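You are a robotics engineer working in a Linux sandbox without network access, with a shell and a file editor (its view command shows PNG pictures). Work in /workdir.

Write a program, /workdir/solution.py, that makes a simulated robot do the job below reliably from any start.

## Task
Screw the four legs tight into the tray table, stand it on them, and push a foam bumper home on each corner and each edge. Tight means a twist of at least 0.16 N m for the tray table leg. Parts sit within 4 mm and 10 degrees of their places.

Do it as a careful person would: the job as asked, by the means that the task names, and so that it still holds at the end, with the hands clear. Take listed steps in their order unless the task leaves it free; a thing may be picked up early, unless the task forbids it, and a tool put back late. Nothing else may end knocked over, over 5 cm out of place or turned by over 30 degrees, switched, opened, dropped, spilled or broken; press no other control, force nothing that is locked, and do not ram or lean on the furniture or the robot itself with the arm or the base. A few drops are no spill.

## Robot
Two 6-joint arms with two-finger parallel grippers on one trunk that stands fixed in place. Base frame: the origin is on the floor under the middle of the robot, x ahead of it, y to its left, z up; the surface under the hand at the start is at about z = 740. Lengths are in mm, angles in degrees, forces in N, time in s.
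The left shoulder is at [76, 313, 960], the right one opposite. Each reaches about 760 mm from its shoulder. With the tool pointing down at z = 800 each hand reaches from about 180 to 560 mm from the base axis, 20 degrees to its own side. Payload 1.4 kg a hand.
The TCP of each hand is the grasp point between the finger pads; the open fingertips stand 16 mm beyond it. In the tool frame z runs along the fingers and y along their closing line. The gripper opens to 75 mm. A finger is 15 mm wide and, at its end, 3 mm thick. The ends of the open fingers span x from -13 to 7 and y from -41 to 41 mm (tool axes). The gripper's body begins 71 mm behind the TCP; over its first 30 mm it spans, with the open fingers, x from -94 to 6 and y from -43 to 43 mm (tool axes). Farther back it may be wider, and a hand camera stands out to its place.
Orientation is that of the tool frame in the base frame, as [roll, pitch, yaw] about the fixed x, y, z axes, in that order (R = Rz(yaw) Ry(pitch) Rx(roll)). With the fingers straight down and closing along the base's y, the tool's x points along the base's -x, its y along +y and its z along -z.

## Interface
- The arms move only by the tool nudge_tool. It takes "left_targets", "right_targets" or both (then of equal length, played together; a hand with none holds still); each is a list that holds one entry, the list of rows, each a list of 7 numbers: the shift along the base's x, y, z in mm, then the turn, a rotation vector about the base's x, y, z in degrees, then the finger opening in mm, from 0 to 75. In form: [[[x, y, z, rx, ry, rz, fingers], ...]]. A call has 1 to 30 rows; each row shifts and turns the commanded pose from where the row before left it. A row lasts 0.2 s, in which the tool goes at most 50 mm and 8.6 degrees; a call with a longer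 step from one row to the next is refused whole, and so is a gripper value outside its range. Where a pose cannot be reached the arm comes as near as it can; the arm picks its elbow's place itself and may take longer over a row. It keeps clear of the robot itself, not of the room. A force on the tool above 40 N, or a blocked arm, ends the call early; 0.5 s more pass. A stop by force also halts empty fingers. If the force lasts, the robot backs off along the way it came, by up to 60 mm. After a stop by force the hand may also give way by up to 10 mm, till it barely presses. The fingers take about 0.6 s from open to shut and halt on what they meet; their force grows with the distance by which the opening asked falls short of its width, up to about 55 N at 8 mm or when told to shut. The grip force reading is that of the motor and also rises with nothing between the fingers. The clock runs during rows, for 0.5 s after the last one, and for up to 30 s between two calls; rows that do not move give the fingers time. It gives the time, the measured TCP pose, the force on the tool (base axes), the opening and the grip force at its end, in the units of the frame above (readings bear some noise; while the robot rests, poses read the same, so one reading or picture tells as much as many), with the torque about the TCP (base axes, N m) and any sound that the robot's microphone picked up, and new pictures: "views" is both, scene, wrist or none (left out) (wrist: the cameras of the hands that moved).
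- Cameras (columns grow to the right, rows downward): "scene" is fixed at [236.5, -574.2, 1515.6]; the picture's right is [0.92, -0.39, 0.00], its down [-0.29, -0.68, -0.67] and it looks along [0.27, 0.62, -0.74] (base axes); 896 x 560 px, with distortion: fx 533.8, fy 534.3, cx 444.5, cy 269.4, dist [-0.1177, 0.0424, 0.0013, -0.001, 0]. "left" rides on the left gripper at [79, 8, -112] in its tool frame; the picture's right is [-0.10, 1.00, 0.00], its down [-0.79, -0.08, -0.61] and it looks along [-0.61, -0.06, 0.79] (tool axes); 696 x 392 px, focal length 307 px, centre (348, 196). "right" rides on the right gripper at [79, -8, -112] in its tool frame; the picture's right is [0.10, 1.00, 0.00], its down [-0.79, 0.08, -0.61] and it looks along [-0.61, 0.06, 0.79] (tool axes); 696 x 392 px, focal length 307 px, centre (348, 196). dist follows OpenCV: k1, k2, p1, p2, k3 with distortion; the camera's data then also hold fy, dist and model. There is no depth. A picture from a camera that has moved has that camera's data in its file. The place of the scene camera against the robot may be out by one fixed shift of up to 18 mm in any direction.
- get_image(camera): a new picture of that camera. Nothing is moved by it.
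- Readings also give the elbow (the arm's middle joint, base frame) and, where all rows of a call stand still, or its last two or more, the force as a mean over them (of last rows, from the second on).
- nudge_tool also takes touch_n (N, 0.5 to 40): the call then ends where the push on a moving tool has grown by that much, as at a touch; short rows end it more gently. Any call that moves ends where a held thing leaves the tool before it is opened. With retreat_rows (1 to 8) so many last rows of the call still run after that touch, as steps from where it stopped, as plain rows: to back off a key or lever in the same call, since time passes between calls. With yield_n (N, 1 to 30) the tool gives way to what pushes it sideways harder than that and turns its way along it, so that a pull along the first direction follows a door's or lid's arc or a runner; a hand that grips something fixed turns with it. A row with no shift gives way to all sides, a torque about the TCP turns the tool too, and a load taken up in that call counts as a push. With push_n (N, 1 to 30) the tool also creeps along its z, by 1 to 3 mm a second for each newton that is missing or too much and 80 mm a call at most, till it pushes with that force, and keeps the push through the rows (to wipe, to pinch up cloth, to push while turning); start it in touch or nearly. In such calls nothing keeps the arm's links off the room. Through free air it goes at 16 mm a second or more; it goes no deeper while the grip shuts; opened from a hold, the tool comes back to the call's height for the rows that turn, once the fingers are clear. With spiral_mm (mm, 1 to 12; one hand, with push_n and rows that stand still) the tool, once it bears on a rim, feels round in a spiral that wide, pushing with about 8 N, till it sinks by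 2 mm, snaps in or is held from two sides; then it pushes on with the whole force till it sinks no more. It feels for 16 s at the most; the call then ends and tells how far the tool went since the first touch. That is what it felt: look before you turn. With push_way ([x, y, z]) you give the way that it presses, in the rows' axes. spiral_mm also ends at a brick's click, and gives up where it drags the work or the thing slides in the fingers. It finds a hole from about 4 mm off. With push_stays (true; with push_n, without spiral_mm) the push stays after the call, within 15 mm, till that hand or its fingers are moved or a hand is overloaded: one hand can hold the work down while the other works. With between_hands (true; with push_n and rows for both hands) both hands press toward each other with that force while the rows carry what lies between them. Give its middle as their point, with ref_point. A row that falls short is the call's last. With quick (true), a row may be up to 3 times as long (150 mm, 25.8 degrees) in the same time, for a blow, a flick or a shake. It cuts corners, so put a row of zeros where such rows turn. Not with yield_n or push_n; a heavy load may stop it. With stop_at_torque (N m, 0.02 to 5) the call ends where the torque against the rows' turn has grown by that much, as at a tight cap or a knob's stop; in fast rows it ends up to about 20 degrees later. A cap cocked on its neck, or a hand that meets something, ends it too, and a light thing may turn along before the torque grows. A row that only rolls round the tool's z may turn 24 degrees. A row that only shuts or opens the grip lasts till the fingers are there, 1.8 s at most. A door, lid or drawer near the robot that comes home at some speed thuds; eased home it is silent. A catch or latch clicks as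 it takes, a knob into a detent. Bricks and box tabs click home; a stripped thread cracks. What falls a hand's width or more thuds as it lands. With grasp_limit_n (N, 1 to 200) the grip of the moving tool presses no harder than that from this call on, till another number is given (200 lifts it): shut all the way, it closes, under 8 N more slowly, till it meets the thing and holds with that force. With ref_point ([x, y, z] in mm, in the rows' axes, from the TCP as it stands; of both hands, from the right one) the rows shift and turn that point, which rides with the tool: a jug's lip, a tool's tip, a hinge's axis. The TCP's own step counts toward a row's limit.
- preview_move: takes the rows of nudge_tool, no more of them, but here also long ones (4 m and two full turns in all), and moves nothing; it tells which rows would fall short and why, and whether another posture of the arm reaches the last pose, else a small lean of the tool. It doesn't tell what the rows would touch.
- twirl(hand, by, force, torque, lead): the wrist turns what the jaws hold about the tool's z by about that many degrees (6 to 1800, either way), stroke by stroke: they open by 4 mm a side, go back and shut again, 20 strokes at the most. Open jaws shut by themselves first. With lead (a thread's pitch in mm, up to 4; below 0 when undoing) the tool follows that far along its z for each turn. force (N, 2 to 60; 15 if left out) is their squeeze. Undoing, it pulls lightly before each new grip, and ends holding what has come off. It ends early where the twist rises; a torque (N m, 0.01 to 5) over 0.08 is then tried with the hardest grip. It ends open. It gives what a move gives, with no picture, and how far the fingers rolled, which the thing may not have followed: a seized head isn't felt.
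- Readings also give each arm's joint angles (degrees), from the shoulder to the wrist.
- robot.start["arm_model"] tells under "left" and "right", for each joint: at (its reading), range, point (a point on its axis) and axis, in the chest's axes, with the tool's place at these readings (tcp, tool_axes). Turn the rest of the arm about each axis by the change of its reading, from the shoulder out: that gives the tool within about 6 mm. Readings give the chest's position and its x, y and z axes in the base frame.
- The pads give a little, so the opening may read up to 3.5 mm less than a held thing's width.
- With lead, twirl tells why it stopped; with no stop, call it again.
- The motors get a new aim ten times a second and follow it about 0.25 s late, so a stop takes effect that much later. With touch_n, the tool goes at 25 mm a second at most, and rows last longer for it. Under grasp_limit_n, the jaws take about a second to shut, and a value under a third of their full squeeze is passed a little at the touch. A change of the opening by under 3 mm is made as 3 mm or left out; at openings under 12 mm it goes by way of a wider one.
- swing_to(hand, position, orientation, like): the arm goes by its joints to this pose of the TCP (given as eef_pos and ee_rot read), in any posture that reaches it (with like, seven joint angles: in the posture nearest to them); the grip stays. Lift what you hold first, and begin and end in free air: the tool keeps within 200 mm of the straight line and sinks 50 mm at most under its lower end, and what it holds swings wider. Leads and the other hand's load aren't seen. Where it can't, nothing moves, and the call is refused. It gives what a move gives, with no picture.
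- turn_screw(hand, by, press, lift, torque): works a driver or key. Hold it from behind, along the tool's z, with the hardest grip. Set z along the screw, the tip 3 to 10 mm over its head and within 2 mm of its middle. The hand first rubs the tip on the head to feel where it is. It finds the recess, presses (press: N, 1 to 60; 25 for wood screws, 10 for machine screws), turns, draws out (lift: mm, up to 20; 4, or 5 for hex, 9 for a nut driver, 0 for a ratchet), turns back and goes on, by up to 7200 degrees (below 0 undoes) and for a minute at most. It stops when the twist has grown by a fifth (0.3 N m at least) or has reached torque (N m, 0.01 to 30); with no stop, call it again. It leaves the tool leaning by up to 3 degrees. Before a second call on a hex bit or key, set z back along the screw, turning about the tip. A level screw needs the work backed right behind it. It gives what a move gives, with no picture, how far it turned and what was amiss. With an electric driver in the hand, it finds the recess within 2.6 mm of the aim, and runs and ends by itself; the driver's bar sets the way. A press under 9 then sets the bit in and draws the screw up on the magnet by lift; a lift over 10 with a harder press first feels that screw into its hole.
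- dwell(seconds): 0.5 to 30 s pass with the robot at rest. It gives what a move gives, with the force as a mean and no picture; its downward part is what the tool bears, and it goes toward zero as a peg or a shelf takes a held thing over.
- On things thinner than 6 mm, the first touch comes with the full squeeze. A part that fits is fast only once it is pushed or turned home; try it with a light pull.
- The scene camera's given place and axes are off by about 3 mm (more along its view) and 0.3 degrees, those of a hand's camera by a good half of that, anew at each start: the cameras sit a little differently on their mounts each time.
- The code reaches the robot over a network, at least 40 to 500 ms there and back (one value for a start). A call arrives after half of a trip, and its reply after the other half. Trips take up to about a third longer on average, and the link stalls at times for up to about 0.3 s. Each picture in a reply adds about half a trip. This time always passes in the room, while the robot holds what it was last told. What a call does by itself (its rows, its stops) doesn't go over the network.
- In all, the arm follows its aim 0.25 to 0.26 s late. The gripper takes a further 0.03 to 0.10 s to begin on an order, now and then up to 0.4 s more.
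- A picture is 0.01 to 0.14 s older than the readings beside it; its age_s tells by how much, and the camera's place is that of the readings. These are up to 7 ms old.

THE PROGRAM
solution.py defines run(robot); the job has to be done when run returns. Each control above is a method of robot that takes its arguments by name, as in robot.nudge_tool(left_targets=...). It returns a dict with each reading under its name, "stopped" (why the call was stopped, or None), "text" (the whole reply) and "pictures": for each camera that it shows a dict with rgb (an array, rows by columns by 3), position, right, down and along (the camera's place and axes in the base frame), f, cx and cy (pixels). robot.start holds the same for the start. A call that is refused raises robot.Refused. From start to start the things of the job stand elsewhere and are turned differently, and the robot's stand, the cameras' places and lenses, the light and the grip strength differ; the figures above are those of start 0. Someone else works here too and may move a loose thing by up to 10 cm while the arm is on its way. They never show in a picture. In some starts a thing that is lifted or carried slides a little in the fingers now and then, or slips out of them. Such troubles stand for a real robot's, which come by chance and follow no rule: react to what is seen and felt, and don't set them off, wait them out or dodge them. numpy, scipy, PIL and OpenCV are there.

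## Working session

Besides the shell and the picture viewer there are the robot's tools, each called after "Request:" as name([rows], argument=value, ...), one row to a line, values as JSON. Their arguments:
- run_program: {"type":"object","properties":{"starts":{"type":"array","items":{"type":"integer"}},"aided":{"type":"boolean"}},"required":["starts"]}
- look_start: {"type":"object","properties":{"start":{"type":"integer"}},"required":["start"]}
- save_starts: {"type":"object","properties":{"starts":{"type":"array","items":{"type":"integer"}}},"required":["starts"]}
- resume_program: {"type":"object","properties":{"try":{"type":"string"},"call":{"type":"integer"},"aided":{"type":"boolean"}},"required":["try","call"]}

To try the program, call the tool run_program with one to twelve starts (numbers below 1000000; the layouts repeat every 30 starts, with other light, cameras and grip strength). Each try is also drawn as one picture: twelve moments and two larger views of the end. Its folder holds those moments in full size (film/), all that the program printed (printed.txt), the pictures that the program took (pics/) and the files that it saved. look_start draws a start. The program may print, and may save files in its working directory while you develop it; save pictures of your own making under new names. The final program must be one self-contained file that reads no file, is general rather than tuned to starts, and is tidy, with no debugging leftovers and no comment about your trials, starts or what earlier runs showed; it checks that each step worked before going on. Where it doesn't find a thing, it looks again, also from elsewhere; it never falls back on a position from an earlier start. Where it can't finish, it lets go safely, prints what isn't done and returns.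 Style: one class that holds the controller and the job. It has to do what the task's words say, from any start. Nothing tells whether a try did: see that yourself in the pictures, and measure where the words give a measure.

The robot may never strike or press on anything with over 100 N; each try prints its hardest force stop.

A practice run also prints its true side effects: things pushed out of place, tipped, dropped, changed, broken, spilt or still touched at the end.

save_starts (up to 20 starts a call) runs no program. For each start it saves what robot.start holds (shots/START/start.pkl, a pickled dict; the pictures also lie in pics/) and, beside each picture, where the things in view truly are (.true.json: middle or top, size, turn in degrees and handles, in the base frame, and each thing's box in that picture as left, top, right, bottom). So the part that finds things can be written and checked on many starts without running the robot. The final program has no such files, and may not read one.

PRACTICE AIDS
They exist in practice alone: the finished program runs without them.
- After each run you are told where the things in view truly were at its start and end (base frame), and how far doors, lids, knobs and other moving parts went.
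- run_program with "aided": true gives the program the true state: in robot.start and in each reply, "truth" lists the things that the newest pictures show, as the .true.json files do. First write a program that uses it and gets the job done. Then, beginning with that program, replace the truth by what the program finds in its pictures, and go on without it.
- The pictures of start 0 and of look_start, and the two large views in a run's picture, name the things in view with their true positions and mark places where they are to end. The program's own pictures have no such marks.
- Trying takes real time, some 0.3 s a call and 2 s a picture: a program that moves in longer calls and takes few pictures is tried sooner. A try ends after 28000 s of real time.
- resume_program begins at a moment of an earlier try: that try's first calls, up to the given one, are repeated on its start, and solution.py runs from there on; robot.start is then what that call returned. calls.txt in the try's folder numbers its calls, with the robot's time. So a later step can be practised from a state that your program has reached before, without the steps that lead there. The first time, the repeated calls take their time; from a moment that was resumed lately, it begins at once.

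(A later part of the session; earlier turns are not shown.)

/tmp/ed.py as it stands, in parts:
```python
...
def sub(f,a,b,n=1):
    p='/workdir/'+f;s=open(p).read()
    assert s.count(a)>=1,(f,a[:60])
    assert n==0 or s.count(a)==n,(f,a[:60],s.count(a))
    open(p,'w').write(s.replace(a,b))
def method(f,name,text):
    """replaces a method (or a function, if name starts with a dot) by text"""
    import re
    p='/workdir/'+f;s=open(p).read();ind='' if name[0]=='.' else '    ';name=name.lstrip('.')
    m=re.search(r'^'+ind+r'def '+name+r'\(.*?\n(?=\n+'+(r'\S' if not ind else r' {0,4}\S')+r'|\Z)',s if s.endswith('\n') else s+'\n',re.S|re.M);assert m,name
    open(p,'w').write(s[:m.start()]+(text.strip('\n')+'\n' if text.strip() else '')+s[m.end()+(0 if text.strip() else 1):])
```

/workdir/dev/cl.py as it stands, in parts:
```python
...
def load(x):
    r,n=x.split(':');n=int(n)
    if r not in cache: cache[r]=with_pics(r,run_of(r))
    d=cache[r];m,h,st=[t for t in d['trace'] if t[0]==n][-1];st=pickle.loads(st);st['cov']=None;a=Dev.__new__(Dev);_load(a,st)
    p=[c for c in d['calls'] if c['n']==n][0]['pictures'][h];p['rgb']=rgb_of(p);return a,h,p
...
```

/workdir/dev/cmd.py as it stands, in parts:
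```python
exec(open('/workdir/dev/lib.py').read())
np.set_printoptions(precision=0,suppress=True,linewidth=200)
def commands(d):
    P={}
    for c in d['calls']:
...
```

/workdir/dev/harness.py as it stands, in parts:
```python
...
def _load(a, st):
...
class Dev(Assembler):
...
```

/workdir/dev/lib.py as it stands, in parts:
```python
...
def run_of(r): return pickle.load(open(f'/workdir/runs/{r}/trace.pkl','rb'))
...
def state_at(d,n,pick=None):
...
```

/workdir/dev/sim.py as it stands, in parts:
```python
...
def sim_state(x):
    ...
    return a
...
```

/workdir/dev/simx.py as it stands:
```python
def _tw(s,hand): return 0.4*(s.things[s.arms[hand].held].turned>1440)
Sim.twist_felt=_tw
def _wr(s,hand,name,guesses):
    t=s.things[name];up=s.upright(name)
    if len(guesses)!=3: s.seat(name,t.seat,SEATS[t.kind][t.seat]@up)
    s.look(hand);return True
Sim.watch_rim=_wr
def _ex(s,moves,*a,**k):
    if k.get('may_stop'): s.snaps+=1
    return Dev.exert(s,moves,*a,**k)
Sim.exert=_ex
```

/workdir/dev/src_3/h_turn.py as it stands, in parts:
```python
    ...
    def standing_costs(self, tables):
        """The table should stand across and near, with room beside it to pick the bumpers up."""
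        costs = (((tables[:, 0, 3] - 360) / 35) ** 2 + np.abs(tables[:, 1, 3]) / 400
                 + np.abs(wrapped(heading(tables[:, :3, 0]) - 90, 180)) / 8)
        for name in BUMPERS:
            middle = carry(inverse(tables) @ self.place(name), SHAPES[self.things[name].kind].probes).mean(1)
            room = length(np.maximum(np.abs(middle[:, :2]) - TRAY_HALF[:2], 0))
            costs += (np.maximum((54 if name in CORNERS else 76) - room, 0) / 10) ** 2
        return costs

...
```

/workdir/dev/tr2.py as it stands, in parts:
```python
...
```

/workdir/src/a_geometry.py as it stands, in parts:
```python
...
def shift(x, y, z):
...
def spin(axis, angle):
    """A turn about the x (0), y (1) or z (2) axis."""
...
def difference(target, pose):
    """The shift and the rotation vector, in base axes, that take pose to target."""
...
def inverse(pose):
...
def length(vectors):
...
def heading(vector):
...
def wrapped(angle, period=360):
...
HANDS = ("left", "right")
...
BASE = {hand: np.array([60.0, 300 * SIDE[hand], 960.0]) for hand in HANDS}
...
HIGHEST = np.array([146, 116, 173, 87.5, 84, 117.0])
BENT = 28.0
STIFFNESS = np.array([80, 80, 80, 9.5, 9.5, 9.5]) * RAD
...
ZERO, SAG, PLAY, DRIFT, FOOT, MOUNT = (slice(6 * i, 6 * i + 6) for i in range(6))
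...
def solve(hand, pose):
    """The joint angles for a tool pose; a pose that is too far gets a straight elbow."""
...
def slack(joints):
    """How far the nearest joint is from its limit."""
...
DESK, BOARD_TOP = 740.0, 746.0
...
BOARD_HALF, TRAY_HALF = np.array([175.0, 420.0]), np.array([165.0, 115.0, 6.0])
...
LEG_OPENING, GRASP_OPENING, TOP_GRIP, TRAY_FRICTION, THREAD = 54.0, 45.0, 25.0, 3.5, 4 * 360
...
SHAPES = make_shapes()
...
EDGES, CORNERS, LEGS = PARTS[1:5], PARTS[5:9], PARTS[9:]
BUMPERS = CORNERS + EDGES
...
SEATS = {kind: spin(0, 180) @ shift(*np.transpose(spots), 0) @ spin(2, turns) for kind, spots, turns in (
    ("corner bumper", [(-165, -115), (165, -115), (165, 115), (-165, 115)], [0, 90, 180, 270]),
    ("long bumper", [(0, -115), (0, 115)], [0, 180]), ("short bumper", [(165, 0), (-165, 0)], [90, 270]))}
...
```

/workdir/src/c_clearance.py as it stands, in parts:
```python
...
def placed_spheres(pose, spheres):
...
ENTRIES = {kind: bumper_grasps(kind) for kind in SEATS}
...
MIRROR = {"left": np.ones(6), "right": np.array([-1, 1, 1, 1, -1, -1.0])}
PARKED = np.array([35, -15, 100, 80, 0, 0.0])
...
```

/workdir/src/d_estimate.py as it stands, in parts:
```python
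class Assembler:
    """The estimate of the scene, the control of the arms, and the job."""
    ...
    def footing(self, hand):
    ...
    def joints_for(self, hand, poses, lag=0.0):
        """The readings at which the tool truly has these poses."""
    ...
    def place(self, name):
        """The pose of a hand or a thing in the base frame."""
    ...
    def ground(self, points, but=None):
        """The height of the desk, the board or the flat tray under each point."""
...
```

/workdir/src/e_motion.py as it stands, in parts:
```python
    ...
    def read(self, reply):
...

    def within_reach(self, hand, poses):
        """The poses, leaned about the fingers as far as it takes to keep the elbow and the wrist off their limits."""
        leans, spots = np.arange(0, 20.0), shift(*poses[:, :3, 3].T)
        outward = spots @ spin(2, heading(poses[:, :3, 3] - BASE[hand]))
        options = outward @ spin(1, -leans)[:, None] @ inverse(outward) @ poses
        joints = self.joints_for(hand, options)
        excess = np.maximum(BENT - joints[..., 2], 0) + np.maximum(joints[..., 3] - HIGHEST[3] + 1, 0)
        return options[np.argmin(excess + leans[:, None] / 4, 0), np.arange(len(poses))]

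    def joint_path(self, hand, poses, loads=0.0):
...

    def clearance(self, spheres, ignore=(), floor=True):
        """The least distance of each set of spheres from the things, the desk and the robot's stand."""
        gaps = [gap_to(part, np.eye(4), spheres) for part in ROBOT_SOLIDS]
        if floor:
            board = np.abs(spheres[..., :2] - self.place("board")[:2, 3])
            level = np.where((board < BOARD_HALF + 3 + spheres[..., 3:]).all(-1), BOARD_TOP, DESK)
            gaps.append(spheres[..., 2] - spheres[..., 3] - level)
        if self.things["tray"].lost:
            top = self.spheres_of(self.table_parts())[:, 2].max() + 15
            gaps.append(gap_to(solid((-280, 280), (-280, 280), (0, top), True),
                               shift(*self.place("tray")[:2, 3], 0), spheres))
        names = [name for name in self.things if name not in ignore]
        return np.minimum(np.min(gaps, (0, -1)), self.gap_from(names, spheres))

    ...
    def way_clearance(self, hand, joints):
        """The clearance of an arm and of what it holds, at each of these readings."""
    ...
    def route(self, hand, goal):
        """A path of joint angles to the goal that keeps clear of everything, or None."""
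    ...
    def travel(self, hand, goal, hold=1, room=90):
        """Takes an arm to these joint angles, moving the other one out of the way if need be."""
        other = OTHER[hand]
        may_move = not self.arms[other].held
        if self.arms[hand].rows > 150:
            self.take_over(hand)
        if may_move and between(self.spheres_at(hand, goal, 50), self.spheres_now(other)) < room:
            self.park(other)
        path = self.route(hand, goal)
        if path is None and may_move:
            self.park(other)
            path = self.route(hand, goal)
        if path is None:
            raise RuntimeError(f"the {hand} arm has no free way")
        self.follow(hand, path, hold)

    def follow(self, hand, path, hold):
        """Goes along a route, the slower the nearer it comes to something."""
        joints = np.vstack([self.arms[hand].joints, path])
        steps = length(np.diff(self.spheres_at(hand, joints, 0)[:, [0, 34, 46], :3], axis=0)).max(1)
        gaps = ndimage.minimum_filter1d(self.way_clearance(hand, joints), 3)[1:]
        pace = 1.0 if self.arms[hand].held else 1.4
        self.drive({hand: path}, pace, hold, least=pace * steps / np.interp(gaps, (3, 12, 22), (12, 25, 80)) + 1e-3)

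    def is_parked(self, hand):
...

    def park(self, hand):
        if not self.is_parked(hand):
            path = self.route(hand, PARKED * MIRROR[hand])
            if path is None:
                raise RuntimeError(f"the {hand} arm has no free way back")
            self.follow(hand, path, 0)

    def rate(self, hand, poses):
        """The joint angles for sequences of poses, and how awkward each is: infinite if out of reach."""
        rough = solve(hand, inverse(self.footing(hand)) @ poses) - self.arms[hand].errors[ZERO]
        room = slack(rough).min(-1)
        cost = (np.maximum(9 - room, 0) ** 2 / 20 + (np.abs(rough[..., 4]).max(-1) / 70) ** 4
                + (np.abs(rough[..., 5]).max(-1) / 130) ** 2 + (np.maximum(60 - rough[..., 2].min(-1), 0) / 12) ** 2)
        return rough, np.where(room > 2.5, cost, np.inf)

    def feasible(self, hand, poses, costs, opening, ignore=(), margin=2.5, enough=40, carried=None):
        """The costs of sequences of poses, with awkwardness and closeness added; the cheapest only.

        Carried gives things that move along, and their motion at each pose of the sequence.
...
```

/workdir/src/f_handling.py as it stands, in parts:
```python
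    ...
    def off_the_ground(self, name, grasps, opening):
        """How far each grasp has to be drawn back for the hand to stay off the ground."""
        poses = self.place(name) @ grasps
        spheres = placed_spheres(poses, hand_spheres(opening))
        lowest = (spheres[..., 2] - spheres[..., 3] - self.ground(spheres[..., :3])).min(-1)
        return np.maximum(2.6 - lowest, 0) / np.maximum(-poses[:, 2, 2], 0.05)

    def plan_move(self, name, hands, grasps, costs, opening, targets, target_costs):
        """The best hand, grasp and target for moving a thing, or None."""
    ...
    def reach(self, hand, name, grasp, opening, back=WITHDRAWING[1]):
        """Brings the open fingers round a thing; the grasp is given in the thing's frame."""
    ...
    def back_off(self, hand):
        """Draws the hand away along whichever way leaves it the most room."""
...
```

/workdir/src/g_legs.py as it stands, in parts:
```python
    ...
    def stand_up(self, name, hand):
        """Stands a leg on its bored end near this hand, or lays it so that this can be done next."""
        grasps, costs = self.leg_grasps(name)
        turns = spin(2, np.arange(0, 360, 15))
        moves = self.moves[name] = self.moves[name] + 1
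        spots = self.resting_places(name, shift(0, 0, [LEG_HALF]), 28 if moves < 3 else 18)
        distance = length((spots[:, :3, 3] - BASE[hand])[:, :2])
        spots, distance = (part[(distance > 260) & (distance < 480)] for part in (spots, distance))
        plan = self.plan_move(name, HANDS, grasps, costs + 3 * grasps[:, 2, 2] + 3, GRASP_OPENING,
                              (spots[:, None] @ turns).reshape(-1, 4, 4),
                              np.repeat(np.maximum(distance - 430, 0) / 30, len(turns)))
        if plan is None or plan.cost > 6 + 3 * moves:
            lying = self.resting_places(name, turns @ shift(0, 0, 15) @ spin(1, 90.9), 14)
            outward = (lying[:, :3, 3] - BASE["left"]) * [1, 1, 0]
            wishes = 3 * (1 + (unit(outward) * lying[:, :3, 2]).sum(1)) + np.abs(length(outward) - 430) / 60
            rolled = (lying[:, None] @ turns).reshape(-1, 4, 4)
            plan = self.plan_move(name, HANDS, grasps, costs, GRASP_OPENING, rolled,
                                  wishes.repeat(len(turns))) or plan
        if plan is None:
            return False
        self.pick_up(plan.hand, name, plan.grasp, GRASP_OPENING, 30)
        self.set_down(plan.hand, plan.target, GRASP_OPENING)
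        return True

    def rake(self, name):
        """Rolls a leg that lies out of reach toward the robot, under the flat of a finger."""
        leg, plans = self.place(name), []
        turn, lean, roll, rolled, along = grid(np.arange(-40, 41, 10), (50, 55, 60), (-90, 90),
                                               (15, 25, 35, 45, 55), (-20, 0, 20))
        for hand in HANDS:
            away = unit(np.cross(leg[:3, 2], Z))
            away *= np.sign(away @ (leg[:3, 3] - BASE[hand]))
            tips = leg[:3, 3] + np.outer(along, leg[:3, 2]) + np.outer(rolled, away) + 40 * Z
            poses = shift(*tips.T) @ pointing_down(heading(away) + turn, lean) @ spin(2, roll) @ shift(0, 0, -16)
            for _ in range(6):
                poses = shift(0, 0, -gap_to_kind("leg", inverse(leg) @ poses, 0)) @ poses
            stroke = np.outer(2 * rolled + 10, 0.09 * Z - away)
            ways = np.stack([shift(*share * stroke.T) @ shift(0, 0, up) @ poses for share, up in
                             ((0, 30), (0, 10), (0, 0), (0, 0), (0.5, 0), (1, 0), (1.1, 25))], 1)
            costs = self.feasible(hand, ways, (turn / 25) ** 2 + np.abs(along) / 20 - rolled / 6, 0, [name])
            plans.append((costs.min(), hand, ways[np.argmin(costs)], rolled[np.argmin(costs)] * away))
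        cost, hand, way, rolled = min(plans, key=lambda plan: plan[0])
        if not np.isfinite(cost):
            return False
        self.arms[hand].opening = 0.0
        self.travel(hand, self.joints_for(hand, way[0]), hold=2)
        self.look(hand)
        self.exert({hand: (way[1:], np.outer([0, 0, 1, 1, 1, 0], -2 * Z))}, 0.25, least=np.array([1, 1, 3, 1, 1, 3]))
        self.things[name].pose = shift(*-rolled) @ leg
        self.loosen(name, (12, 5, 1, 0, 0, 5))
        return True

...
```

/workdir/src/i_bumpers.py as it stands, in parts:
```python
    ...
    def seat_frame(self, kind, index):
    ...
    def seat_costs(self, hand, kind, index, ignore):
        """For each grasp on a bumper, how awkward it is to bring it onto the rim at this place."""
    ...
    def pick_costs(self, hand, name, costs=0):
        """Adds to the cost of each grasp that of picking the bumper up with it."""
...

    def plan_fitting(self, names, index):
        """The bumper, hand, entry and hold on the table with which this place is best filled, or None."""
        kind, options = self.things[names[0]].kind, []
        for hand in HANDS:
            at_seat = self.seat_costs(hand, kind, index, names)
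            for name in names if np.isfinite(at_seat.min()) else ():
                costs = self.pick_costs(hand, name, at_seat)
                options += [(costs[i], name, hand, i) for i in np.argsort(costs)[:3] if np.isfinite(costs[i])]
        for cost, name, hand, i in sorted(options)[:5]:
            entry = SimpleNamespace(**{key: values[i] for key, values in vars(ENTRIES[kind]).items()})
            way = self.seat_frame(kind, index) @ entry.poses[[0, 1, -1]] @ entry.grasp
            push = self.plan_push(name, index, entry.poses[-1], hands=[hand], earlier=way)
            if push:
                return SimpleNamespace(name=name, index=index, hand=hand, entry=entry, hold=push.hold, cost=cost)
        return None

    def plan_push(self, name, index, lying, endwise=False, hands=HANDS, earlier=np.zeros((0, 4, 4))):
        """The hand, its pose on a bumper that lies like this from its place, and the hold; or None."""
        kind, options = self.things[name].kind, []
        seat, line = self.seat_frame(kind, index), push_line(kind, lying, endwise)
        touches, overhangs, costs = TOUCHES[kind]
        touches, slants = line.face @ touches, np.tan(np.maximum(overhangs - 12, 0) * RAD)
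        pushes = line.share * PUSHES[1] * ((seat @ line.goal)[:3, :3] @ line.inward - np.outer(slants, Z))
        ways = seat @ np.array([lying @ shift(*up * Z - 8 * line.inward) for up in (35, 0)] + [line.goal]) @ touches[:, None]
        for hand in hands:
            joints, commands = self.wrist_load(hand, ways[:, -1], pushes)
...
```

View /workdir/runs/055_start12/film.png

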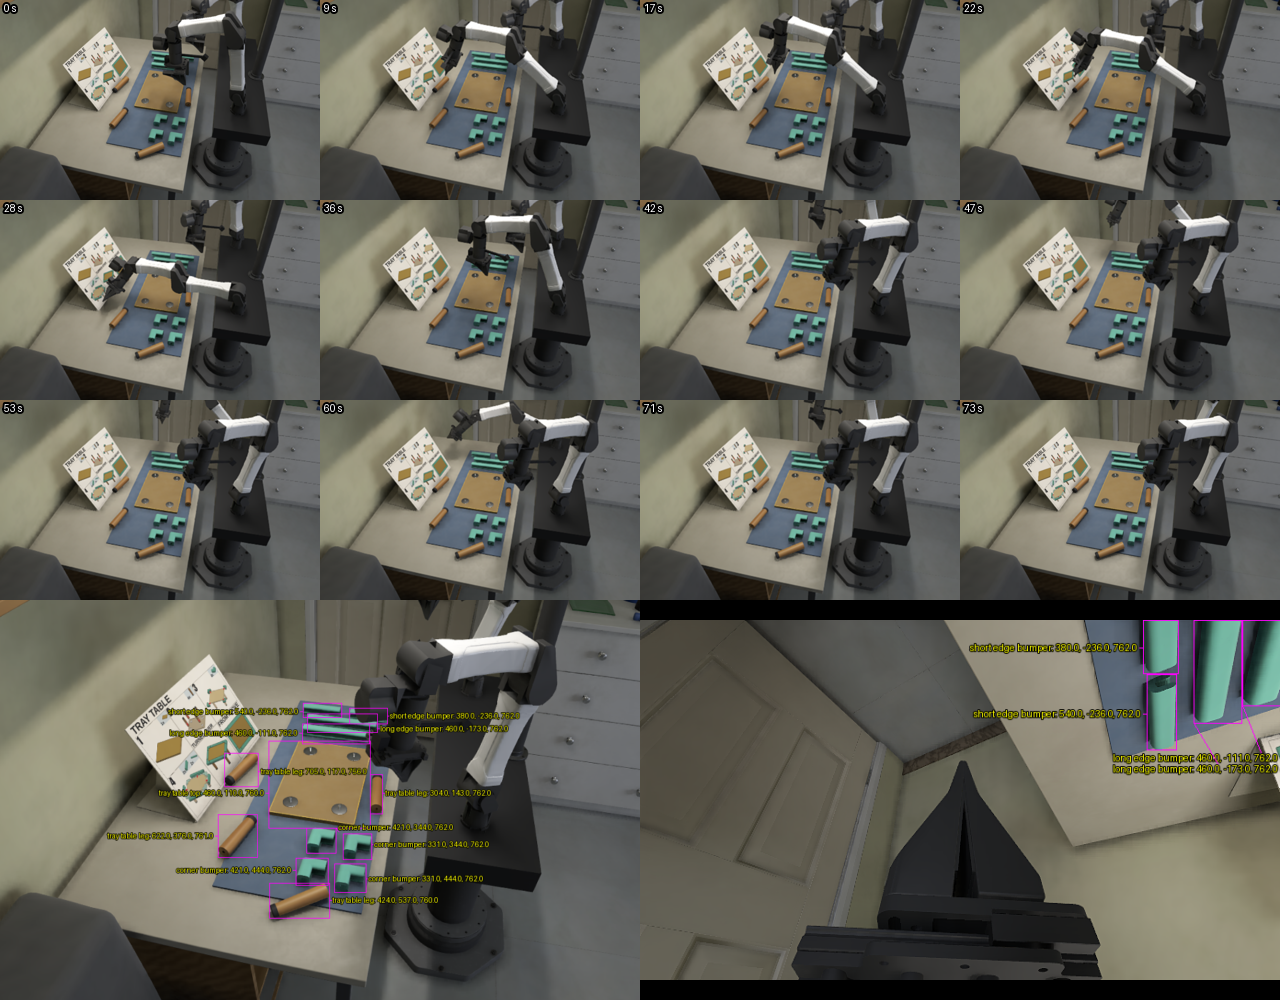

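```bash
cd /workdir; python3 dev/tr2.py 055_start12 3 16 | sed 's/ r p.*F\[[^]]*\]//' | cut -c1-150; python3 - <<'E'
exec(open('/workdir/dev/lib.py').read())
a=state_at('054_start12',560) if 'state_at' in globals() else None
print(a.place('leaflet').round(2))
import pickle
s=pickle.load(open('/workdir/shots/12/start.pkl','rb')); print(s['arm_model']['left'])
E
```

```text
3 nudge L8 p[418. 237. 979.] q[-10. 20. 80. 70. -0. 0.] F[-3. 0. -1.]
4 nudge L23 p[609. 250. 965.] q[-10. 45. 50. 60. -0. 78.] F[-4. 1. -2.]
5 nudge L7 p[ 608. 246. 1036.] q[-10. 44. 36. 69. -0. 78.] F[-5. 0. -2.]
6 nudge L7 p[ 611. 248. 1078.] q[-10. 45. 27. 73. -0. 78.] F[-5. 0. -4.]
7 swing L p[ 613. 248. 1071.] q[-10. 46. 27. 73. -0. 78.] F[ 1. 0. -0.]
8 nudge L10 p[561. 254. 987.] q[-10. 45. 41. 79. 0. 78.] F[ 4. -1. -1.]
9 nudge L7 p[634. 231. 985.] q[-10. 55. 27. 70. 5. 78.] F[-5. 0. -3.]
10 swing L p[627. 233. 959.] q[-10. 56. 29. 70. 4. 78.] F[-5. 0. -3.]
11 nudge L8 p[657. 237. 912.] q[-10. 55. 46. 50. 0. 78.] F[ 6. -0. 1.]
12 nudge L10 p[755. 221. 879.] q[-10. 70. 35. 28. 0. 98.] F[-4. 0. -0.]
13 nudge L13 p[717. 322. 860.] q[-10. 75. 36. 29. -38. 98.] F[-24. 5. -1.]
14 nudge L7 p[708. 324. 828.] q[-10. 78. 36. 31. -38. 98.] F[ 6. -2. -0.] stopped in row 1 (left hand): the arm was blocked; the commanded pose is now
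15 swing L p[703. 326. 809.] q[-10. 80. 36. 32. -38. 98.] F[ 5. -1. -1.]
16 swing l p[703. 326. 809.] q[-10. 80. 36. 32. -38. 98.] F[ 6. -1. -2.] R p[267. -63. 960.] q[44. 16. 90. 74. 1. 43.] F[-1. 1. 0.]Traceback (most recent call last):
  File "<stdin>", line 2, in <module>
  File "<string>", line 30, in state_at
TypeError: string indices must be integers, not 'str'
```

```bash
cd /workdir; python3 - <<'E'
exec(open('/workdir/dev/cmd.py').read())
np.set_printoptions(precision=1,suppress=True,linewidth=200)
for s in (0,2,4,5,7,8,9,12,16):
    d=run_of(f'054_start{s}')
    n=sorted(d['marks'])[len(d['marks'])*2//3]
    a=Dev.__new__(Dev);a.views=[];_load(a,pickle.loads(d['marks'][n]))
    for h in HANDS:
        rows=np.array([[cmd[3],q[3]] for c,hh,cmd,q in commands(d) if hh==h and cmd[3]>78])
        rows=rows[np.argsort(-rows[:,0])]
        print(s,h[0],a.arms[h].errors[ZERO][1:5],'max q4',rows[:,1].max(),'cmd/q',*[f'{x:.0f}/{y:.0f}' for x,y in rows[:7]])
d=run_of('055_start12')
for c in d['calls'][3:14]: print(c['n'],c['left_ft_torque'],c['left_ft_force'],c['time'])
E
```

```text
0 l [-0.5  0.5  1.   1.1] max q4 80.6 cmd/q 81/80 80/80 80/80 80/80 80/80 80/80 80/80
0 r [ 0.1 -0.3  1.3 -1.6] max q4 83.4 cmd/q 84/83 83/83 81/80 81/80 81/80 81/80 81/80
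2 l [-0.5  0.5  0.1 -1.2] max q4 82.5 cmd/q 83/82 82/82 81/80 81/81 81/80 81/80 81/80
2 r [ 0.  -0.1  2.1 -2.5] max q4 84.7 cmd/q 86/80 85/85 85/85 83/75 83/75 81/80 81/80
4 l [ 0.2  0.5 -0.5  0.9] max q4 85.2 cmd/q 86/85 84/84 84/84 84/84 83/82 83/84 82/83
4 r [0.4 0.6 1.1 0.1] max q4 80.6 cmd/q 81/80 81/80 81/80 81/80 81/80 81/80 80/80
5 l [ 0.2  0.4 -1.2  0.2] max q4 80.8 cmd/q 81/71 81/71 81/80 81/80 81/80 81/80 81/80
5 r [-0.2 -0.3  0.2  0.9] max q4 83.2 cmd/q 84/83 81/80 81/80 81/80 81/80 81/81 81/80
7 l [ 0.  -0.1  0.3 -2.3] max q4 82.5 cmd/q 82/82 81/80 81/80 81/80 81/80 81/81 81/81
7 r [-0.6  1.4  2.6  1.9] max q4 81.4 cmd/q 86/76 83/81 81/80 81/71 81/71 81/80 81/80
8 l [-0.1  0.3 -2.5 -0.2] max q4 84.7 cmd/q 88/83 88/82 88/82 84/83 84/85 83/82 81/81
8 r [-0.9  0.8 -4.3 -2. ] max q4 84.3 cmd/q 85/84 82/75 82/75 81/80 81/80 81/80 81/80
9 l [ 0.2  0.1  2.6 -0.3] max q4 81.6 cmd/q 84/80 84/79 81/80 81/80 81/80 81/80 81/80
9 r [ 0.5  0.3 -0.2 -0.1] max q4 83.8 cmd/q 85/84 84/83 81/80 81/80 81/80 81/80 81/80
12 l [-0.4  0.3  5.1  1.8] max q4 81.9 cmd/q 88/74 87/77 87/77 86/69 81/80 81/82 81/80
12 r [-0.3  1.  -1.1 -0.9] max q4 84.5 cmd/q 85/84 84/83 82/81 82/81 81/80 81/80 81/80
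16 l [ 0.3  0.5  3.2 -2.9] max q4 80.9 cmd/q 81/80 81/80 81/81 81/81 81/80 81/80 80/80
16 r [ 0.2  0.3  6.7 -1.6] max q4 81.5 cmd/q 83/78 81/80 81/80 81/80 81/80 81/80 81/80
4 [0.01, 0.04, 0.0] [-4.3, 1.0, -1.7] 9.2
5 [0.03, -0.04, -0.03] [-4.7, 0.1, -1.8] 11.2
6 [-0.06, -0.52, 0.01] [-5.3, 0.1, -3.5] 13.2
7 [0.03, -0.02, 0.03] [0.6, 0.2, -0.2] 14.1
8 [-0.01, -0.27, 0.0] [4.1, -1.2, -0.6] 16.6
9 [-0.09, -0.67, 0.05] [-5.1, 0.0, -2.7] 18.6
10 [0.03, 0.0, -0.01] [-5.3, 0.1, -3.1] 19.5
11 [-0.02, 0.06, -0.06] [5.6, -0.3, 0.9] 21.7
12 [-0.05, 0.0, -0.01] [-4.0, 0.1, -0.3] 24.4
13 [0.0, -0.05, 0.0] [-24.0, 5.4, -1.1] 27.7
14 [0.01, 0.03, -0.03] [5.5, -1.6, -0.5] 28.4
```

```bash
cd /workdir; python3 - <<'E'
exec(open('/workdir/dev/ed.py').read())
method('src/e_motion.py','within_reach','''    def within_reach(self, hand, poses):
        """The poses, leaned about the fingers as far as it takes to keep the elbow and the wrist off their stops."""
        leans = np.arange(0, 20.0)[:, None]
        outward = shift(*poses[:, :3, 3].T) @ spin(2, heading(poses[:, :3, 3] - BASE[hand]))
        options = outward @ spin(1, -leans) @ inverse(outward) @ poses
        joints = solve(hand, inverse(self.footing(hand)) @ options)
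        excess = np.maximum(STRETCHED - joints[..., 2], 0) + np.maximum(joints[..., 3] - CROOKED, 0)
        return options[np.argmin(excess + leans / 4, 0), np.arange(len(poses))]
''')
method('src/e_motion.py','rate','''    def rate(self, hand, poses):
        """The joint angles for sequences of poses, and how awkward each is: infinite if out of reach."""
        true = solve(hand, inverse(self.footing(hand)) @ poses)
        rough = true - self.arms[hand].errors[ZERO]
        room = slack(rough).min(-1)
        cost = (np.maximum(9 - room, 0) ** 2 / 20 + (np.abs(rough[..., 4]).max(-1) / 70) ** 4
                + (np.abs(rough[..., 5]).max(-1) / 130) ** 2
                + (np.maximum(STRETCHED + 24 - true[..., 2].min(-1), 0) / 12) ** 2
                + (np.maximum(true[..., 3].max(-1) - CROOKED + 8, 0) / 8) ** 2)
        return rough, np.where(room > 2.5, cost, np.inf)
''')
sub('src/a_geometry.py','BENT = 28.0','STRETCHED, CROOKED = 36.0, 83.0')
sub('src/g_legs.py','''            plan = self.plan_move(name, HANDS, grasps, costs, GRASP_OPENING, rolled,
                                  wishes.repeat(len(turns))) or plan
''','''            laying = self.plan_move(name, HANDS, grasps, costs, GRASP_OPENING, rolled, wishes.repeat(len(turns)))
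            if plan is None or laying and laying.cost + 1 + 3 * moves < plan.cost:
                plan = laying
''')
method('src/i_bumpers.py','plan_fitting','''    def plan_fitting(self, names, index):
        """The bumper, hand, entry and hold on the table with which this place is best filled, or None.

        An entry that leaves no room for the push or the hold makes those that are like it less attractive.
        """
        kind, options = self.things[names[0]].kind, []
        entries = ENTRIES[kind]
        for hand in HANDS:
            at_seat = self.seat_costs(hand, kind, index, names)
            options += [(name, hand, self.pick_costs(hand, name, at_seat)) for name in names if at_seat.min() < np.inf]
        for _ in range(14 * bool(options)):
            name, hand, costs = min(options, key=lambda option: option[2].min())
            i = np.argmin(costs)
            if not np.isfinite(costs[i]):
                break
            entry = SimpleNamespace(**{key: values[i] for key, values in vars(entries).items()})
            way = self.seat_frame(kind, index) @ entry.poses[[0, 1, -1]] @ entry.grasp
            push = self.plan_push(name, index, entry.poses[-1], hands=[hand], earlier=way)
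            if push:
                return SimpleNamespace(name=name, index=index, hand=hand, entry=entry, hold=push.hold, cost=costs[i])
            unlikeness = length(difference(entries.poses[:, -1] @ entries.grasp, entry.poses[-1] @ entry.grasp))
            for _, same, costs in options:
                costs += (same == hand) * np.where(unlikeness < 1, np.inf, 2 * np.exp(-(unlikeness / 30) ** 2)).clip(0, 1e9)
        return None
''')
sub('src/i_bumpers.py','''            for _, same, costs in options:
                costs += (same == hand) * np.where(unlikeness < 1, np.inf, 2 * np.exp(-(unlikeness / 30) ** 2)).clip(0, 1e9)
''','''            for costs in (option[2] for option in options if option[1] == hand):
                costs += np.where(unlikeness < 1, np.inf, 2 * np.exp(-(unlikeness / 30) ** 2))
''')
E
cat > dev/m_map.py <<'E'
def main(a):
    global L
    L=lambda *x,**k:None
    for n in BUMPERS:
        a.things[n].seat=None;a.things[n].parent=None;a.things[n].pose=shift(2000,0,0)
    a.things['leaflet'].pose=shift(2000,0,0)
    for h in HANDS: a.arms[h].held=None
    a.pick_costs=lambda hand,name,costs:costs.copy()
    z=a.place('tray')[2,3]
    for x in eval(os.environ.get('XS','(335,350,365,380)')):
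      for y in eval(os.environ.get('YS','(-120,-80,-40,0,60,120)')):
        a.things['tray'].pose=shift(x,y,z)@spin(2,90+float(os.environ.get('T',0)))@spin(0,180)
        out=[]
        for kind in SEATS:
            name=[n for n in BUMPERS if a.things[n].kind==kind][0]
            for index in sorted(range(len(SEATS[kind])),key=lambda i:(-round(a.seat_frame(kind,i)[0,3]/10),-a.seat_frame(kind,i)[1,3])):
                p=Assembler.plan_fitting(a,[name],index)
                if p:
                    q=a.joints_for(p.hand,a.seat_frame(kind,index)@p.entry.poses[-1]@p.entry.grasp)
                out.append(f'{p.hand[0]}{p.cost:2.0f}'+(f' q{q[2]:3.0f}/{q[3]:2.0f}' if kind=='long bumper' else '') if p else '---'+' '*8*(kind=='long bumper'))
        print(x,f'{y:4}',' | '.join(out),flush=True)
E
(XS='(335,350)' python3 dev/sim.py m_map 054_start16:512 > /tmp/m1.txt 2>&1 &  XS='(365,380)' python3 dev/sim.py m_map 054_start16:512 > /tmp/m2.txt 2>&1; wait); cat /tmp/m1.txt /tmp/m2.txt | cut -c1-150
```

```text
335 -120 l 2 | r 2 | l 2 | r 2 | r 2 q 71/58 | r 2 q127/49 | l 2 | r 2
335  -80 l 2 | r 2 | l 2 | r 2 | r 3 q 78/55 | l 2 q 83/54 | l 2 | r 2
335  -40 l 2 | r 2 | l 2 | r 2 | l 3 q 66/42 | l 3 q122/19 | l 2 | r 2
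335    0 l 2 | r 2 | --- | --- | l 3 q 64/51 | r 3 q131/17 | l 2 | r 2
335   60 l 2 | r 2 | l 2 | r 2 | l 2 q 66/57 | r 2 q 90/49 | l 2 | r 2
335  120 l 2 | r 2 | l 2 | r 2 | l 2 q 69/62 | l 2 q127/52 | l 2 | r 2
350 -120 l 2 | r 2 | l 2 | r 2 | r 2 q 65/61 | r 2 q126/49 | l 2 | r 2
350  -80 l 2 | r 2 | l 2 | r 2 | r 3 q 70/60 | r 3 q142/22 | l 2 | r 2
350  -40 l 2 | r 2 | l 2 | r 2 | r 3 q 69/47 | l 2 q 94/51 | l 2 | r 2
350    0 l 2 | r 2 | l 2 | r 2 | r 3 q 59/50 | r 3 q129/17 | l 2 | r 2
350   60 l 2 | r 2 | l 2 | r 2 | l 3 q 60/60 | l 3 q139/22 | l 2 | r 2
350  120 l 2 | r 2 | l 2 | r 2 | l 2 q 72/57 | l 3 q135/48 | l 2 | r 2
== 054_start16:512 calls 0 pics 0 t 0 cpu 100
365 -120 l 2 | r 2 | l 2 | r 2 | r 2 q 67/55 | r 3 q145/27 | l 2 | r 2
365  -80 l 2 | r 2 | l 2 | r 2 | r 3 q 65/61 | r 3 q141/22 | l 2 | r 2
365  -40 l 2 | r 2 | l 2 | r 2 | r 3 q 63/50 | l 2 q 92/51 | l 2 | r 2
365    0 l 2 | r 2 | l 2 | r 2 | l 3 q 64/45 | r 3 q128/17 | l 2 | r 2
365   60 l 2 | r 2 | l 2 | r 2 | l 3 q 65/53 | l 3 q138/22 | l 2 | r 2
365  120 l 2 | r 2 | l 2 | r 2 | l 2 q 65/59 | l 3 q139/34 | l 2 | r 2
380 -120 l 2 | r 2 | l 2 | r 2 | r 3 q 61/58 | r 3 q143/26 | l 2 | r 2
380  -80 l 2 | r 2 | l 2 | r 2 | r 3 q 66/61 | r 3 q139/21 | l 2 | r 2
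380  -40 l 2 | r 2 | l 2 | r 2 | r 3 q 68/42 | r 3 q133/18 | l 2 | r 2
380    0 l 2 | r 2 | l 2 | r 2 | r 3 q 60/44 | r 3 q127/17 | l 2 | r 2
380   60 l 2 | r 2 | l 2 | r 2 | l 3 q 58/56 | l 3 q136/22 | l 2 | r 2
380  120 l 2 | r 2 | l 2 | r 2 | l 3 q 68/54 | l 3 q137/34 | l 2 | r 2
== 054_start16:512 calls 0 pics 0 t 0 cpu 94
```

```bash
cd /workdir; python3 - <<'E'
exec(open('/workdir/dev/ed.py').read())
sub('src/e_motion.py','''        if floor:
            board = np.abs(spheres[..., :2] - self.place("board")[:2, 3])
            level = np.where((board < BOARD_HALF + 3 + spheres[..., 3:]).all(-1), BOARD_TOP, DESK)
            gaps.append(spheres[..., 2] - spheres[..., 3] - level)
''','''        if floor:
            gaps.append(spheres[..., 2] - spheres[..., 3] - self.floor(spheres))
''')
sub('src/e_motion.py','''    def clearance(self, spheres, ignore=(), floor=True):''','''    def floor(self, spheres):
        """The height of the board where a sphere is over it or next to it, and else that of the desk."""
        board = np.abs(spheres[..., :2] - self.place("board")[:2, 3])
        return np.where((board < BOARD_HALF + 3 + spheres[..., 3:]).all(-1), BOARD_TOP, DESK)

    def clearance(self, spheres, ignore=(), floor=True):''')
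sub('src/f_handling.py','''        lowest = (spheres[..., 2] - spheres[..., 3] - self.ground(spheres[..., :3])).min(-1)
''','''        ground = np.maximum(self.ground(spheres[..., :3]), self.floor(spheres))
        lowest = (spheres[..., 2] - spheres[..., 3] - ground).min(-1)
''')
sub('src/g_legs.py','''            costs = self.feasible(hand, ways, (turn / 25) ** 2 + np.abs(along) / 20 - rolled / 6, 0, [name])
''','''            ends = placed_spheres(shift(*-np.outer(rolled, away).T) @ leg, SHAPES["leg"].spheres)
            is_free = ((self.clearance(ends, [name], floor=False) > 8)
                       & (self.floor(ends).max(1) <= self.ground(leg[None, :3, 3])))
            costs = np.where(is_free, (turn / 25) ** 2 + np.abs(along) / 20 - rolled / 6, np.inf)
            costs = self.feasible(hand, ways, costs, 0, [name])
''')
method('src/e_motion.py','park','''    def park(self, hand):
        if not self.is_parked(hand):
            self.follow(hand, self.way_out(hand, PARKED * MIRROR[hand]), 0)
''')
sub('src/e_motion.py','''        path = self.route(hand, goal)
        if path is None and may_move:
            self.park(other)
            path = self.route(hand, goal)
        if path is None:
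            raise RuntimeError(f"the {hand} arm has no free way")
        self.follow(hand, path, hold)
''','''        path = self.route(hand, goal)
        if path is None and may_move:
            self.park(other)
        self.follow(hand, self.way_out(hand, goal) if path is None else path, hold)

    def way_out(self, hand, goal):
        """A route to the goal; a hand that is hemmed in first backs off."""
        path = self.route(hand, goal)
        if path is None and self.way_clearance(hand, self.arms[hand].joints) < 22:
            self.back_off(hand)
            path = self.route(hand, goal)
        if path is None:
            raise RuntimeError(f"the {hand} arm has no free way")
        return path
''')
sub('src/h_turn.py','tables[:, 0, 3] - 360) / 35','tables[:, 0, 3] - 370) / 30')
E
cat dev/simall.sh; time dev/simall.sh 0 1 2 3 4 5 6 7 2>&1 | tail -30
```

```text
#!/bin/bash
# simall.sh states... : mock of the whole job, short report
cd /workdir; mkdir -p /tmp/sim
printf '%s\n' "$@" | xargs -P 2 -I{} sh -c 'OMP_NUM_THREADS=1 OPENBLAS_NUM_THREADS=1 timeout 280 python3 dev/sim.py m_all {} -v > /tmp/sim/{}.txt 2>&1'
for s in "$@"; do f=/tmp/sim/$s.txt
echo "$(tail -1 $f | cut -c1-80) | rake $(grep -c 'MARK rake' $f) drag $(grep -c 'MARK drag' $f) picks $(grep -c 'MARK pick_up' $f) | $(grep -E '^(Not done|The table)' $f | cut -c1-70) $(grep MISHAP $f | cut -c8-70 | sort | uniq -c | tr '\n' ' ')"
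done
== 0 calls 501 pics 123 t 1251 cpu 46 | rake 2 drag 1 picks 21 | The table is assembled. 
== 1 calls 478 pics 114 t 1209 cpu 42 | rake 0 drag 1 picks 20 | The table is assembled. 
== 2 calls 475 pics 114 t 1198 cpu 46 | rake 0 drag 0 picks 21 | The table is assembled. 
== 3 calls 486 pics 117 t 1216 cpu 45 | rake 0 drag 1 picks 21 | The table is assembled. 
== 4 calls 513 pics 124 t 1271 cpu 70 | rake 0 drag 1 picks 24 | The table is assembled. 
== 5 calls 445 pics 108 t 1148 cpu 36 | rake 0 drag 0 picks 19 | The table is assembled. 
== 6 calls 509 pics 121 t 1272 cpu 64 | rake 0 drag 1 picks 23 | The table is assembled. 
== 7 calls 486 pics 117 t 1224 cpu 44 | rake 0 drag 0 picks 22 | The table is assembled. 
real	3m25.179s
user	6m22.051s
sys	0m12.439s
```

```bash
cd /workdir; grep -c "def way_out" src/e_motion.py; dev/simall.sh 8 9 12 14 16 17 22 25 2>&1 | tail -10
```

```text
1
== 8 calls 483 pics 117 t 1219 cpu 36 | rake 0 drag 1 picks 21 | The table is assembled. 
== 9 calls 241 pics 47 t 577 cpu 24 | rake 18 drag 1 picks 7 | Not done: the leg 4 isn't screwed tight; the table doesn't stand on it      11 no loose leg is within reach ['next_step', 'next_leg_step'] 
== 12 calls 504 pics 124 t 1263 cpu 76 | rake 3 drag 1 picks 22 | The table is assembled.       2 no loose leg is within reach ['next_step', 'next_leg_step'] 
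== 14 calls 483 pics 117 t 1215 cpu 50 | rake 0 drag 1 picks 21 | The table is assembled. 
== 16 calls 496 pics 120 t 1246 cpu 74 | rake 0 drag 0 picks 23 | The table is assembled. 
== 17 calls 492 pics 117 t 1250 cpu 50 | rake 1 drag 1 picks 21 | The table is assembled. 
== 22 calls 467 pics 110 t 1185 cpu 41 | rake 0 drag 0 picks 21 | The table is assembled. 
== 25 calls 497 pics 119 t 1248 cpu 131 | rake 0 drag 1 picks 23 | The table is assembled. 
```

```bash
cd /workdir; grep -E "MARK (rake|stand_up|shift|set_on)|plan leg|MISHAP" /tmp/sim/9.txt | cut -c1-130 | head -30; echo; grep -E "MARK (rake|shift|set_on)|plan leg|MISHAP" /tmp/sim/12.txt | cut -c1-130 | head -24; grep -o "tray table leg middle [^;]*" /dev/null; python3 - <<'E'
exec(open('/workdir/dev/sim.py').read().split("if __name__")[0])
for s in ('9','12','19'):
    a=sim_state(s); print(s,a.place('board')[:2,3].round(),a.place('leaflet')[:2,3].round(),[(a.place(n)[:3,3].round().tolist(),round(heading(a.place(n)[:3,2]))) for n in LEGS])
E
```

```text
MARK stand_up leg 3 right
  plan leg 3 None
  plan leg 3 None
MARK stand_up leg 4 right
  plan leg 4 None
  plan leg 4 None
MARK stand_up leg 2 right
  plan leg 2 left 4.0 slant 52 at [ -0.1   1.4 -12.9] to [ 349.7 -100.7  823.3] [0. 0. 1.]
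MARK set_on_stud right leg 2 0
MARK stand_up leg 3 right
  plan leg 3 None
  plan leg 3 None
MARK stand_up leg 4 right
  plan leg 4 None
  plan leg 4 None
MARK stand_up leg 1 right
  plan leg 1 left 3.7 slant 56 at [ 0.   0.  43.9] to [ 417.2 -103.4  823.3] [0. 0. 1.]
MARK set_on_stud right leg 1 3
MARK stand_up leg 3 left
  plan leg 3 None
  plan leg 3 None
MARK stand_up leg 4 left
  plan leg 4 None
  plan leg 4 None
MARK rake leg 3
MARK stand_up leg 3 left
  plan leg 3 None
  plan leg 3 None
MARK stand_up leg 4 left
  plan leg 4 None

  plan leg 2 left 3.5 slant 61 at [  0.2   6.6 -10.8] to [472.1 194.3 823.9] [0. 0. 1.]
MARK set_on_stud left leg 2 1
  plan leg 1 left 4.1 slant 54 at [  0.6   2.5 -18.6] to [396.7  66.9 823.9] [0. 0. 1.]
MARK set_on_stud left leg 1 0
MARK shift_tray 
  plan leg 4 None
  plan leg 4 left 6.2 slant 91 at [-1.6  8.5 10.6] to [494.3 367.1 761. ] [-0.5  0.9 -0. ]
  plan leg 4 left 4.5 slant 52 at [-1.8  5.9 12.5] to [341.6 165.1 823.9] [0. 0. 1.]
MARK set_on_stud left leg 4 3
  plan leg 3 None
  plan leg 3 None
MARK rake leg 3
  plan leg 3 None
  plan leg 3 None
MARK rake leg 3
MISHAP no loose leg is within reach ['next_step', 'next_leg_step']
  plan leg 3 None
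  plan leg 3 None
MARK rake leg 3
MISHAP no loose leg is within reach ['next_step', 'next_leg_step']
  plan leg 3 None
  plan leg 3 left 13.4 slant 92 at [  6.4  10.1 -48.4] to [474.1 417.3 761. ] [-0. -1. -0.]
  plan leg 3 left 5.0 slant 50 at [ 2.4  4.1 38.9] to [448.2 158.7 823.9] [0. 0. 1.]
MARK set_on_stud left leg 3 2
9 [458. -42.] [823.   9.] [([599.0, 370.0, 761.0], 113), ([619.0, 270.0, 761.0], 155), ([693.0, 111.0, 755.0], 74), ([707.0, 44.0, 755.0], 77)]
12 [458. 119.] [823. 138.] [([616.0, 388.0, 760.0], -103), ([302.0, 150.0, 761.0], -83), ([702.0, 131.0, 755.0], 75), ([415.0, 546.0, 760.0], 37)]
19 [524. -88.] [857. -29.] [([675.0, -17.0, 761.0], -67), ([662.0, 91.0, 762.0], 158), ([629.0, 256.0, 762.0], -136), ([591.0, 157.0, 761.0], 163)]
```

```bash
cd /workdir; ls shots | tr '\n' ' '; ls shots/9 shots/9/pics; python3 - <<'E'
import json,glob
f=sorted(glob.glob('/workdir/shots/9/pics/*scene*.true.json'))[0]
t=json.load(open(f)); print(json.dumps(t)[:900])
E
cat dev/m_legs.py; cat dev/simx.py; python3 - <<'E'
exec(open('/workdir/dev/sim.py').read().split("if __name__")[0])
for s in '0 1 2 3 4 5 6 7 8 9 12 14 16 17 19 22 25'.split():
    a=sim_state(s); print(s,(a.place('leaflet')[:2,3]-a.place('board')[:2,3]).round(),round(heading(a.place('leaflet')[:3,0])),end=' | ')
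E
```

```text
0 1 10 11 12 13 14 15 16 17 18 19 2 20 21 22 23 24 25 26 27 28 29 3 4 5 6 7 8 9 shots/9:
pics
start.pkl

shots/9/pics:
000_left.json
000_left.png
000_left.true.json
000_right.json
000_right.png
000_right.true.json
000_scene.json
000_scene.png
000_scene.true.json
{"time_s": 0.0, "things": [{"name": "tray table top", "centre": [442.0, -51.0, 760.0], "size": [330.0, 230.0, 28.0], "yaw": 82.0, "tilt": 0, "foot_top_z": [746.0, 774.0], "box": [355, 150, 577, 361]}, {"name": "tray table leg", "centre": [695.0, 113.0, 755.0], "size": [32.0, 32.0, 130.0], "yaw": 164.0, "tilt": 91, "foot_top_z": [733.0, 778.0], "box": [263, 209, 333, 264]}, {"name": "tray table leg", "centre": [601.0, 373.0, 761.0], "size": [32.0, 32.0, 130.0], "yaw": -163.0, "tilt": 91, "foot_top_z": [741.0, 781.0], "box": [214, 344, 259, 426]}, {"name": "tray table leg", "centre": [710.0, 46.0, 756.0], "size": [32.0, 32.0, 130.0], "yaw": 167.0, "tilt": 91, "foot_top_z": [732.0, 779.0], "box": [282, 176, 351, 230]}, {"name": "tray table leg", "centre": [621.0, 272.0, 761.0], "size": [32.0, 32.0, 130.0], "yaw": -117.0, "tilt": 90, "foot_top_z": [742.0, 780.0], "box": [245, 292, 290, 369]}
def main(a):
    if not a.things: a.survey(); a.mark('surveyed')
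    for i in range(22):
        if a.done>=set(LEGS): break
        a.next_leg_step()
    L('tray',a.place('tray')[:3,3],heading(a.place('tray')[:3,0]),a.done)
def _tw(s,hand): return 0.4*(s.things[s.arms[hand].held].turned>1440)
Sim.twist_felt=_tw
def _wr(s,hand,name,guesses):
    t=s.things[name];up=s.upright(name)
    if len(guesses)!=3: s.seat(name,t.seat,SEATS[t.kind][t.seat]@up)
    s.look(hand);return True
Sim.watch_rim=_wr
def _ex(s,moves,*a,**k):
    if k.get('may_stop'): s.snaps+=1
    return Dev.exert(s,moves,*a,**k)
Sim.exert=_ex
0 [336. -37.] 9 | 1 [320. -78.] 0 | 2 [366. -12.] 3 | 3 [360. -37.] -3 | 4 [358. -29.] 7 | 5 [351.  21.] -7 | 6 [324.  10.] 0 | 7 [349.  11.] -1 | 8 [329.  20.] 2 | 9 [365.  50.] -3 | 12 [365.  19.] -5 | 14 [338. -59.] 1 | 16 [360. -35.] -7 | 17 [359.   9.] -6 | 19 [334.  58.] 2 | 22 [351.  91.] 3 | 25 [341. -20.] 1 | 
```

```bash
cd /workdir; python3 - <<'E'
exec(open('/workdir/dev/sim.py').read().split("if __name__")[0])
import inspect
print([l for l in open('dev/harness.py').read().split('\n') if l.startswith('def ')])
for s in range(30):
    T={}
    for f in sorted(glob.glob(f'/workdir/shots/{s}/pics/*.true.json'))[::-1]:
        for t in json.load(open(f))['things']: T[(t['name'],*t['centre'])]=t
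    T=list(T.values())
    legs=[t for t in T if t['name']=='tray table leg'];tray=[t for t in T if t['name']=='tray table top'][0]
    lb=[t['centre'] for t in T if t['name'].startswith('long')]
    bx,by=np.mean(lb,0)[0],np.mean(lb,0)[1]+252
    print(s,len(lb),(round(bx),round(by)),'tray',[round(v) for v in tray['centre'][:2]],round(tray['yaw']),'far legs',[(round(t['centre'][0]-bx),round(t['centre'][1]),round(wrapped(t['yaw']-90,180))) for t in legs if min(length(np.array(t['centre'][:2])-BASE[h][:2]) for h in HANDS)>600],len(legs))
    if os.path.exists(f'dev/sv/sv{s}.pkl'): continue
    d=pickle.load(open('dev/sv/sv5.pkl','rb'));a=sim_state('5')
    off=np.r_[bx,by,0]-np.r_[a.place('board')[:2,3],0]
    for n in ['board']+BUMPERS: a.things[n].pose=shift(*off)@a.things[n].pose
    a.things['leaflet'].pose=shift(bx+355,by,a.place('leaflet')[2,3])
    a.things['tray'].pose=shift(*tray['centre'][:2],tray['centre'][2]-8)@spin(2,tray['yaw'])
    for n,t in zip(LEGS,legs): a.things[n].pose=shift(*t['centre'])@spin(2,t['yaw']-90)@spin(1,t['tilt'])
    pickle.dump(_dump(a),open(f'dev/sv/sv{s}.pkl','wb'))
E
```

```text
['def L(*a):', 'def _state(a):', 'def _load(a, st):', 'def _short(n): return n[0] + n[1] + n[-1]', 'def _centre(kind, M):', 'def _traced(name):', 'def run(robot):', 'def _pf(s, names, index):', 'def _pp(s, name, index, pose, *a, **k):']
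0 2 (460, 60) tray [460, 60] -90 far legs [(294, 419, 85)] 4
1 2 (460, 10) tray [453, 21] 175 far legs [] 4
2 2 (360, -40) tray [360, -40] -90 far legs [] 4
3 2 (460, -90) tray [460, -90] -90 far legs [(180, 57, 5), (198, 226, -4)] 4
4 2 (410, 110) tray [410, 110] -90 far legs [] 4
5 2 (360, 60) tray [360, 60] -90 far legs [] 4
6 2 (360, 110) tray [360, 110] -90 far legs [] 4
7 2 (410, -40) tray [346, -53] 93 far legs [] 4
8 2 (360, 60) tray [358, 12] 177 far legs [] 4
9 2 (460, -40) tray [442, -51] 82 far legs [(235, 113, 74), (250, 46, 77)] 4
10 2 (360, 110) tray [310, 109] -90 far legs [] 4Traceback (most recent call last):
  File "<stdin>", line 20, in <module>
NameError: name '_dump' is not defined
```

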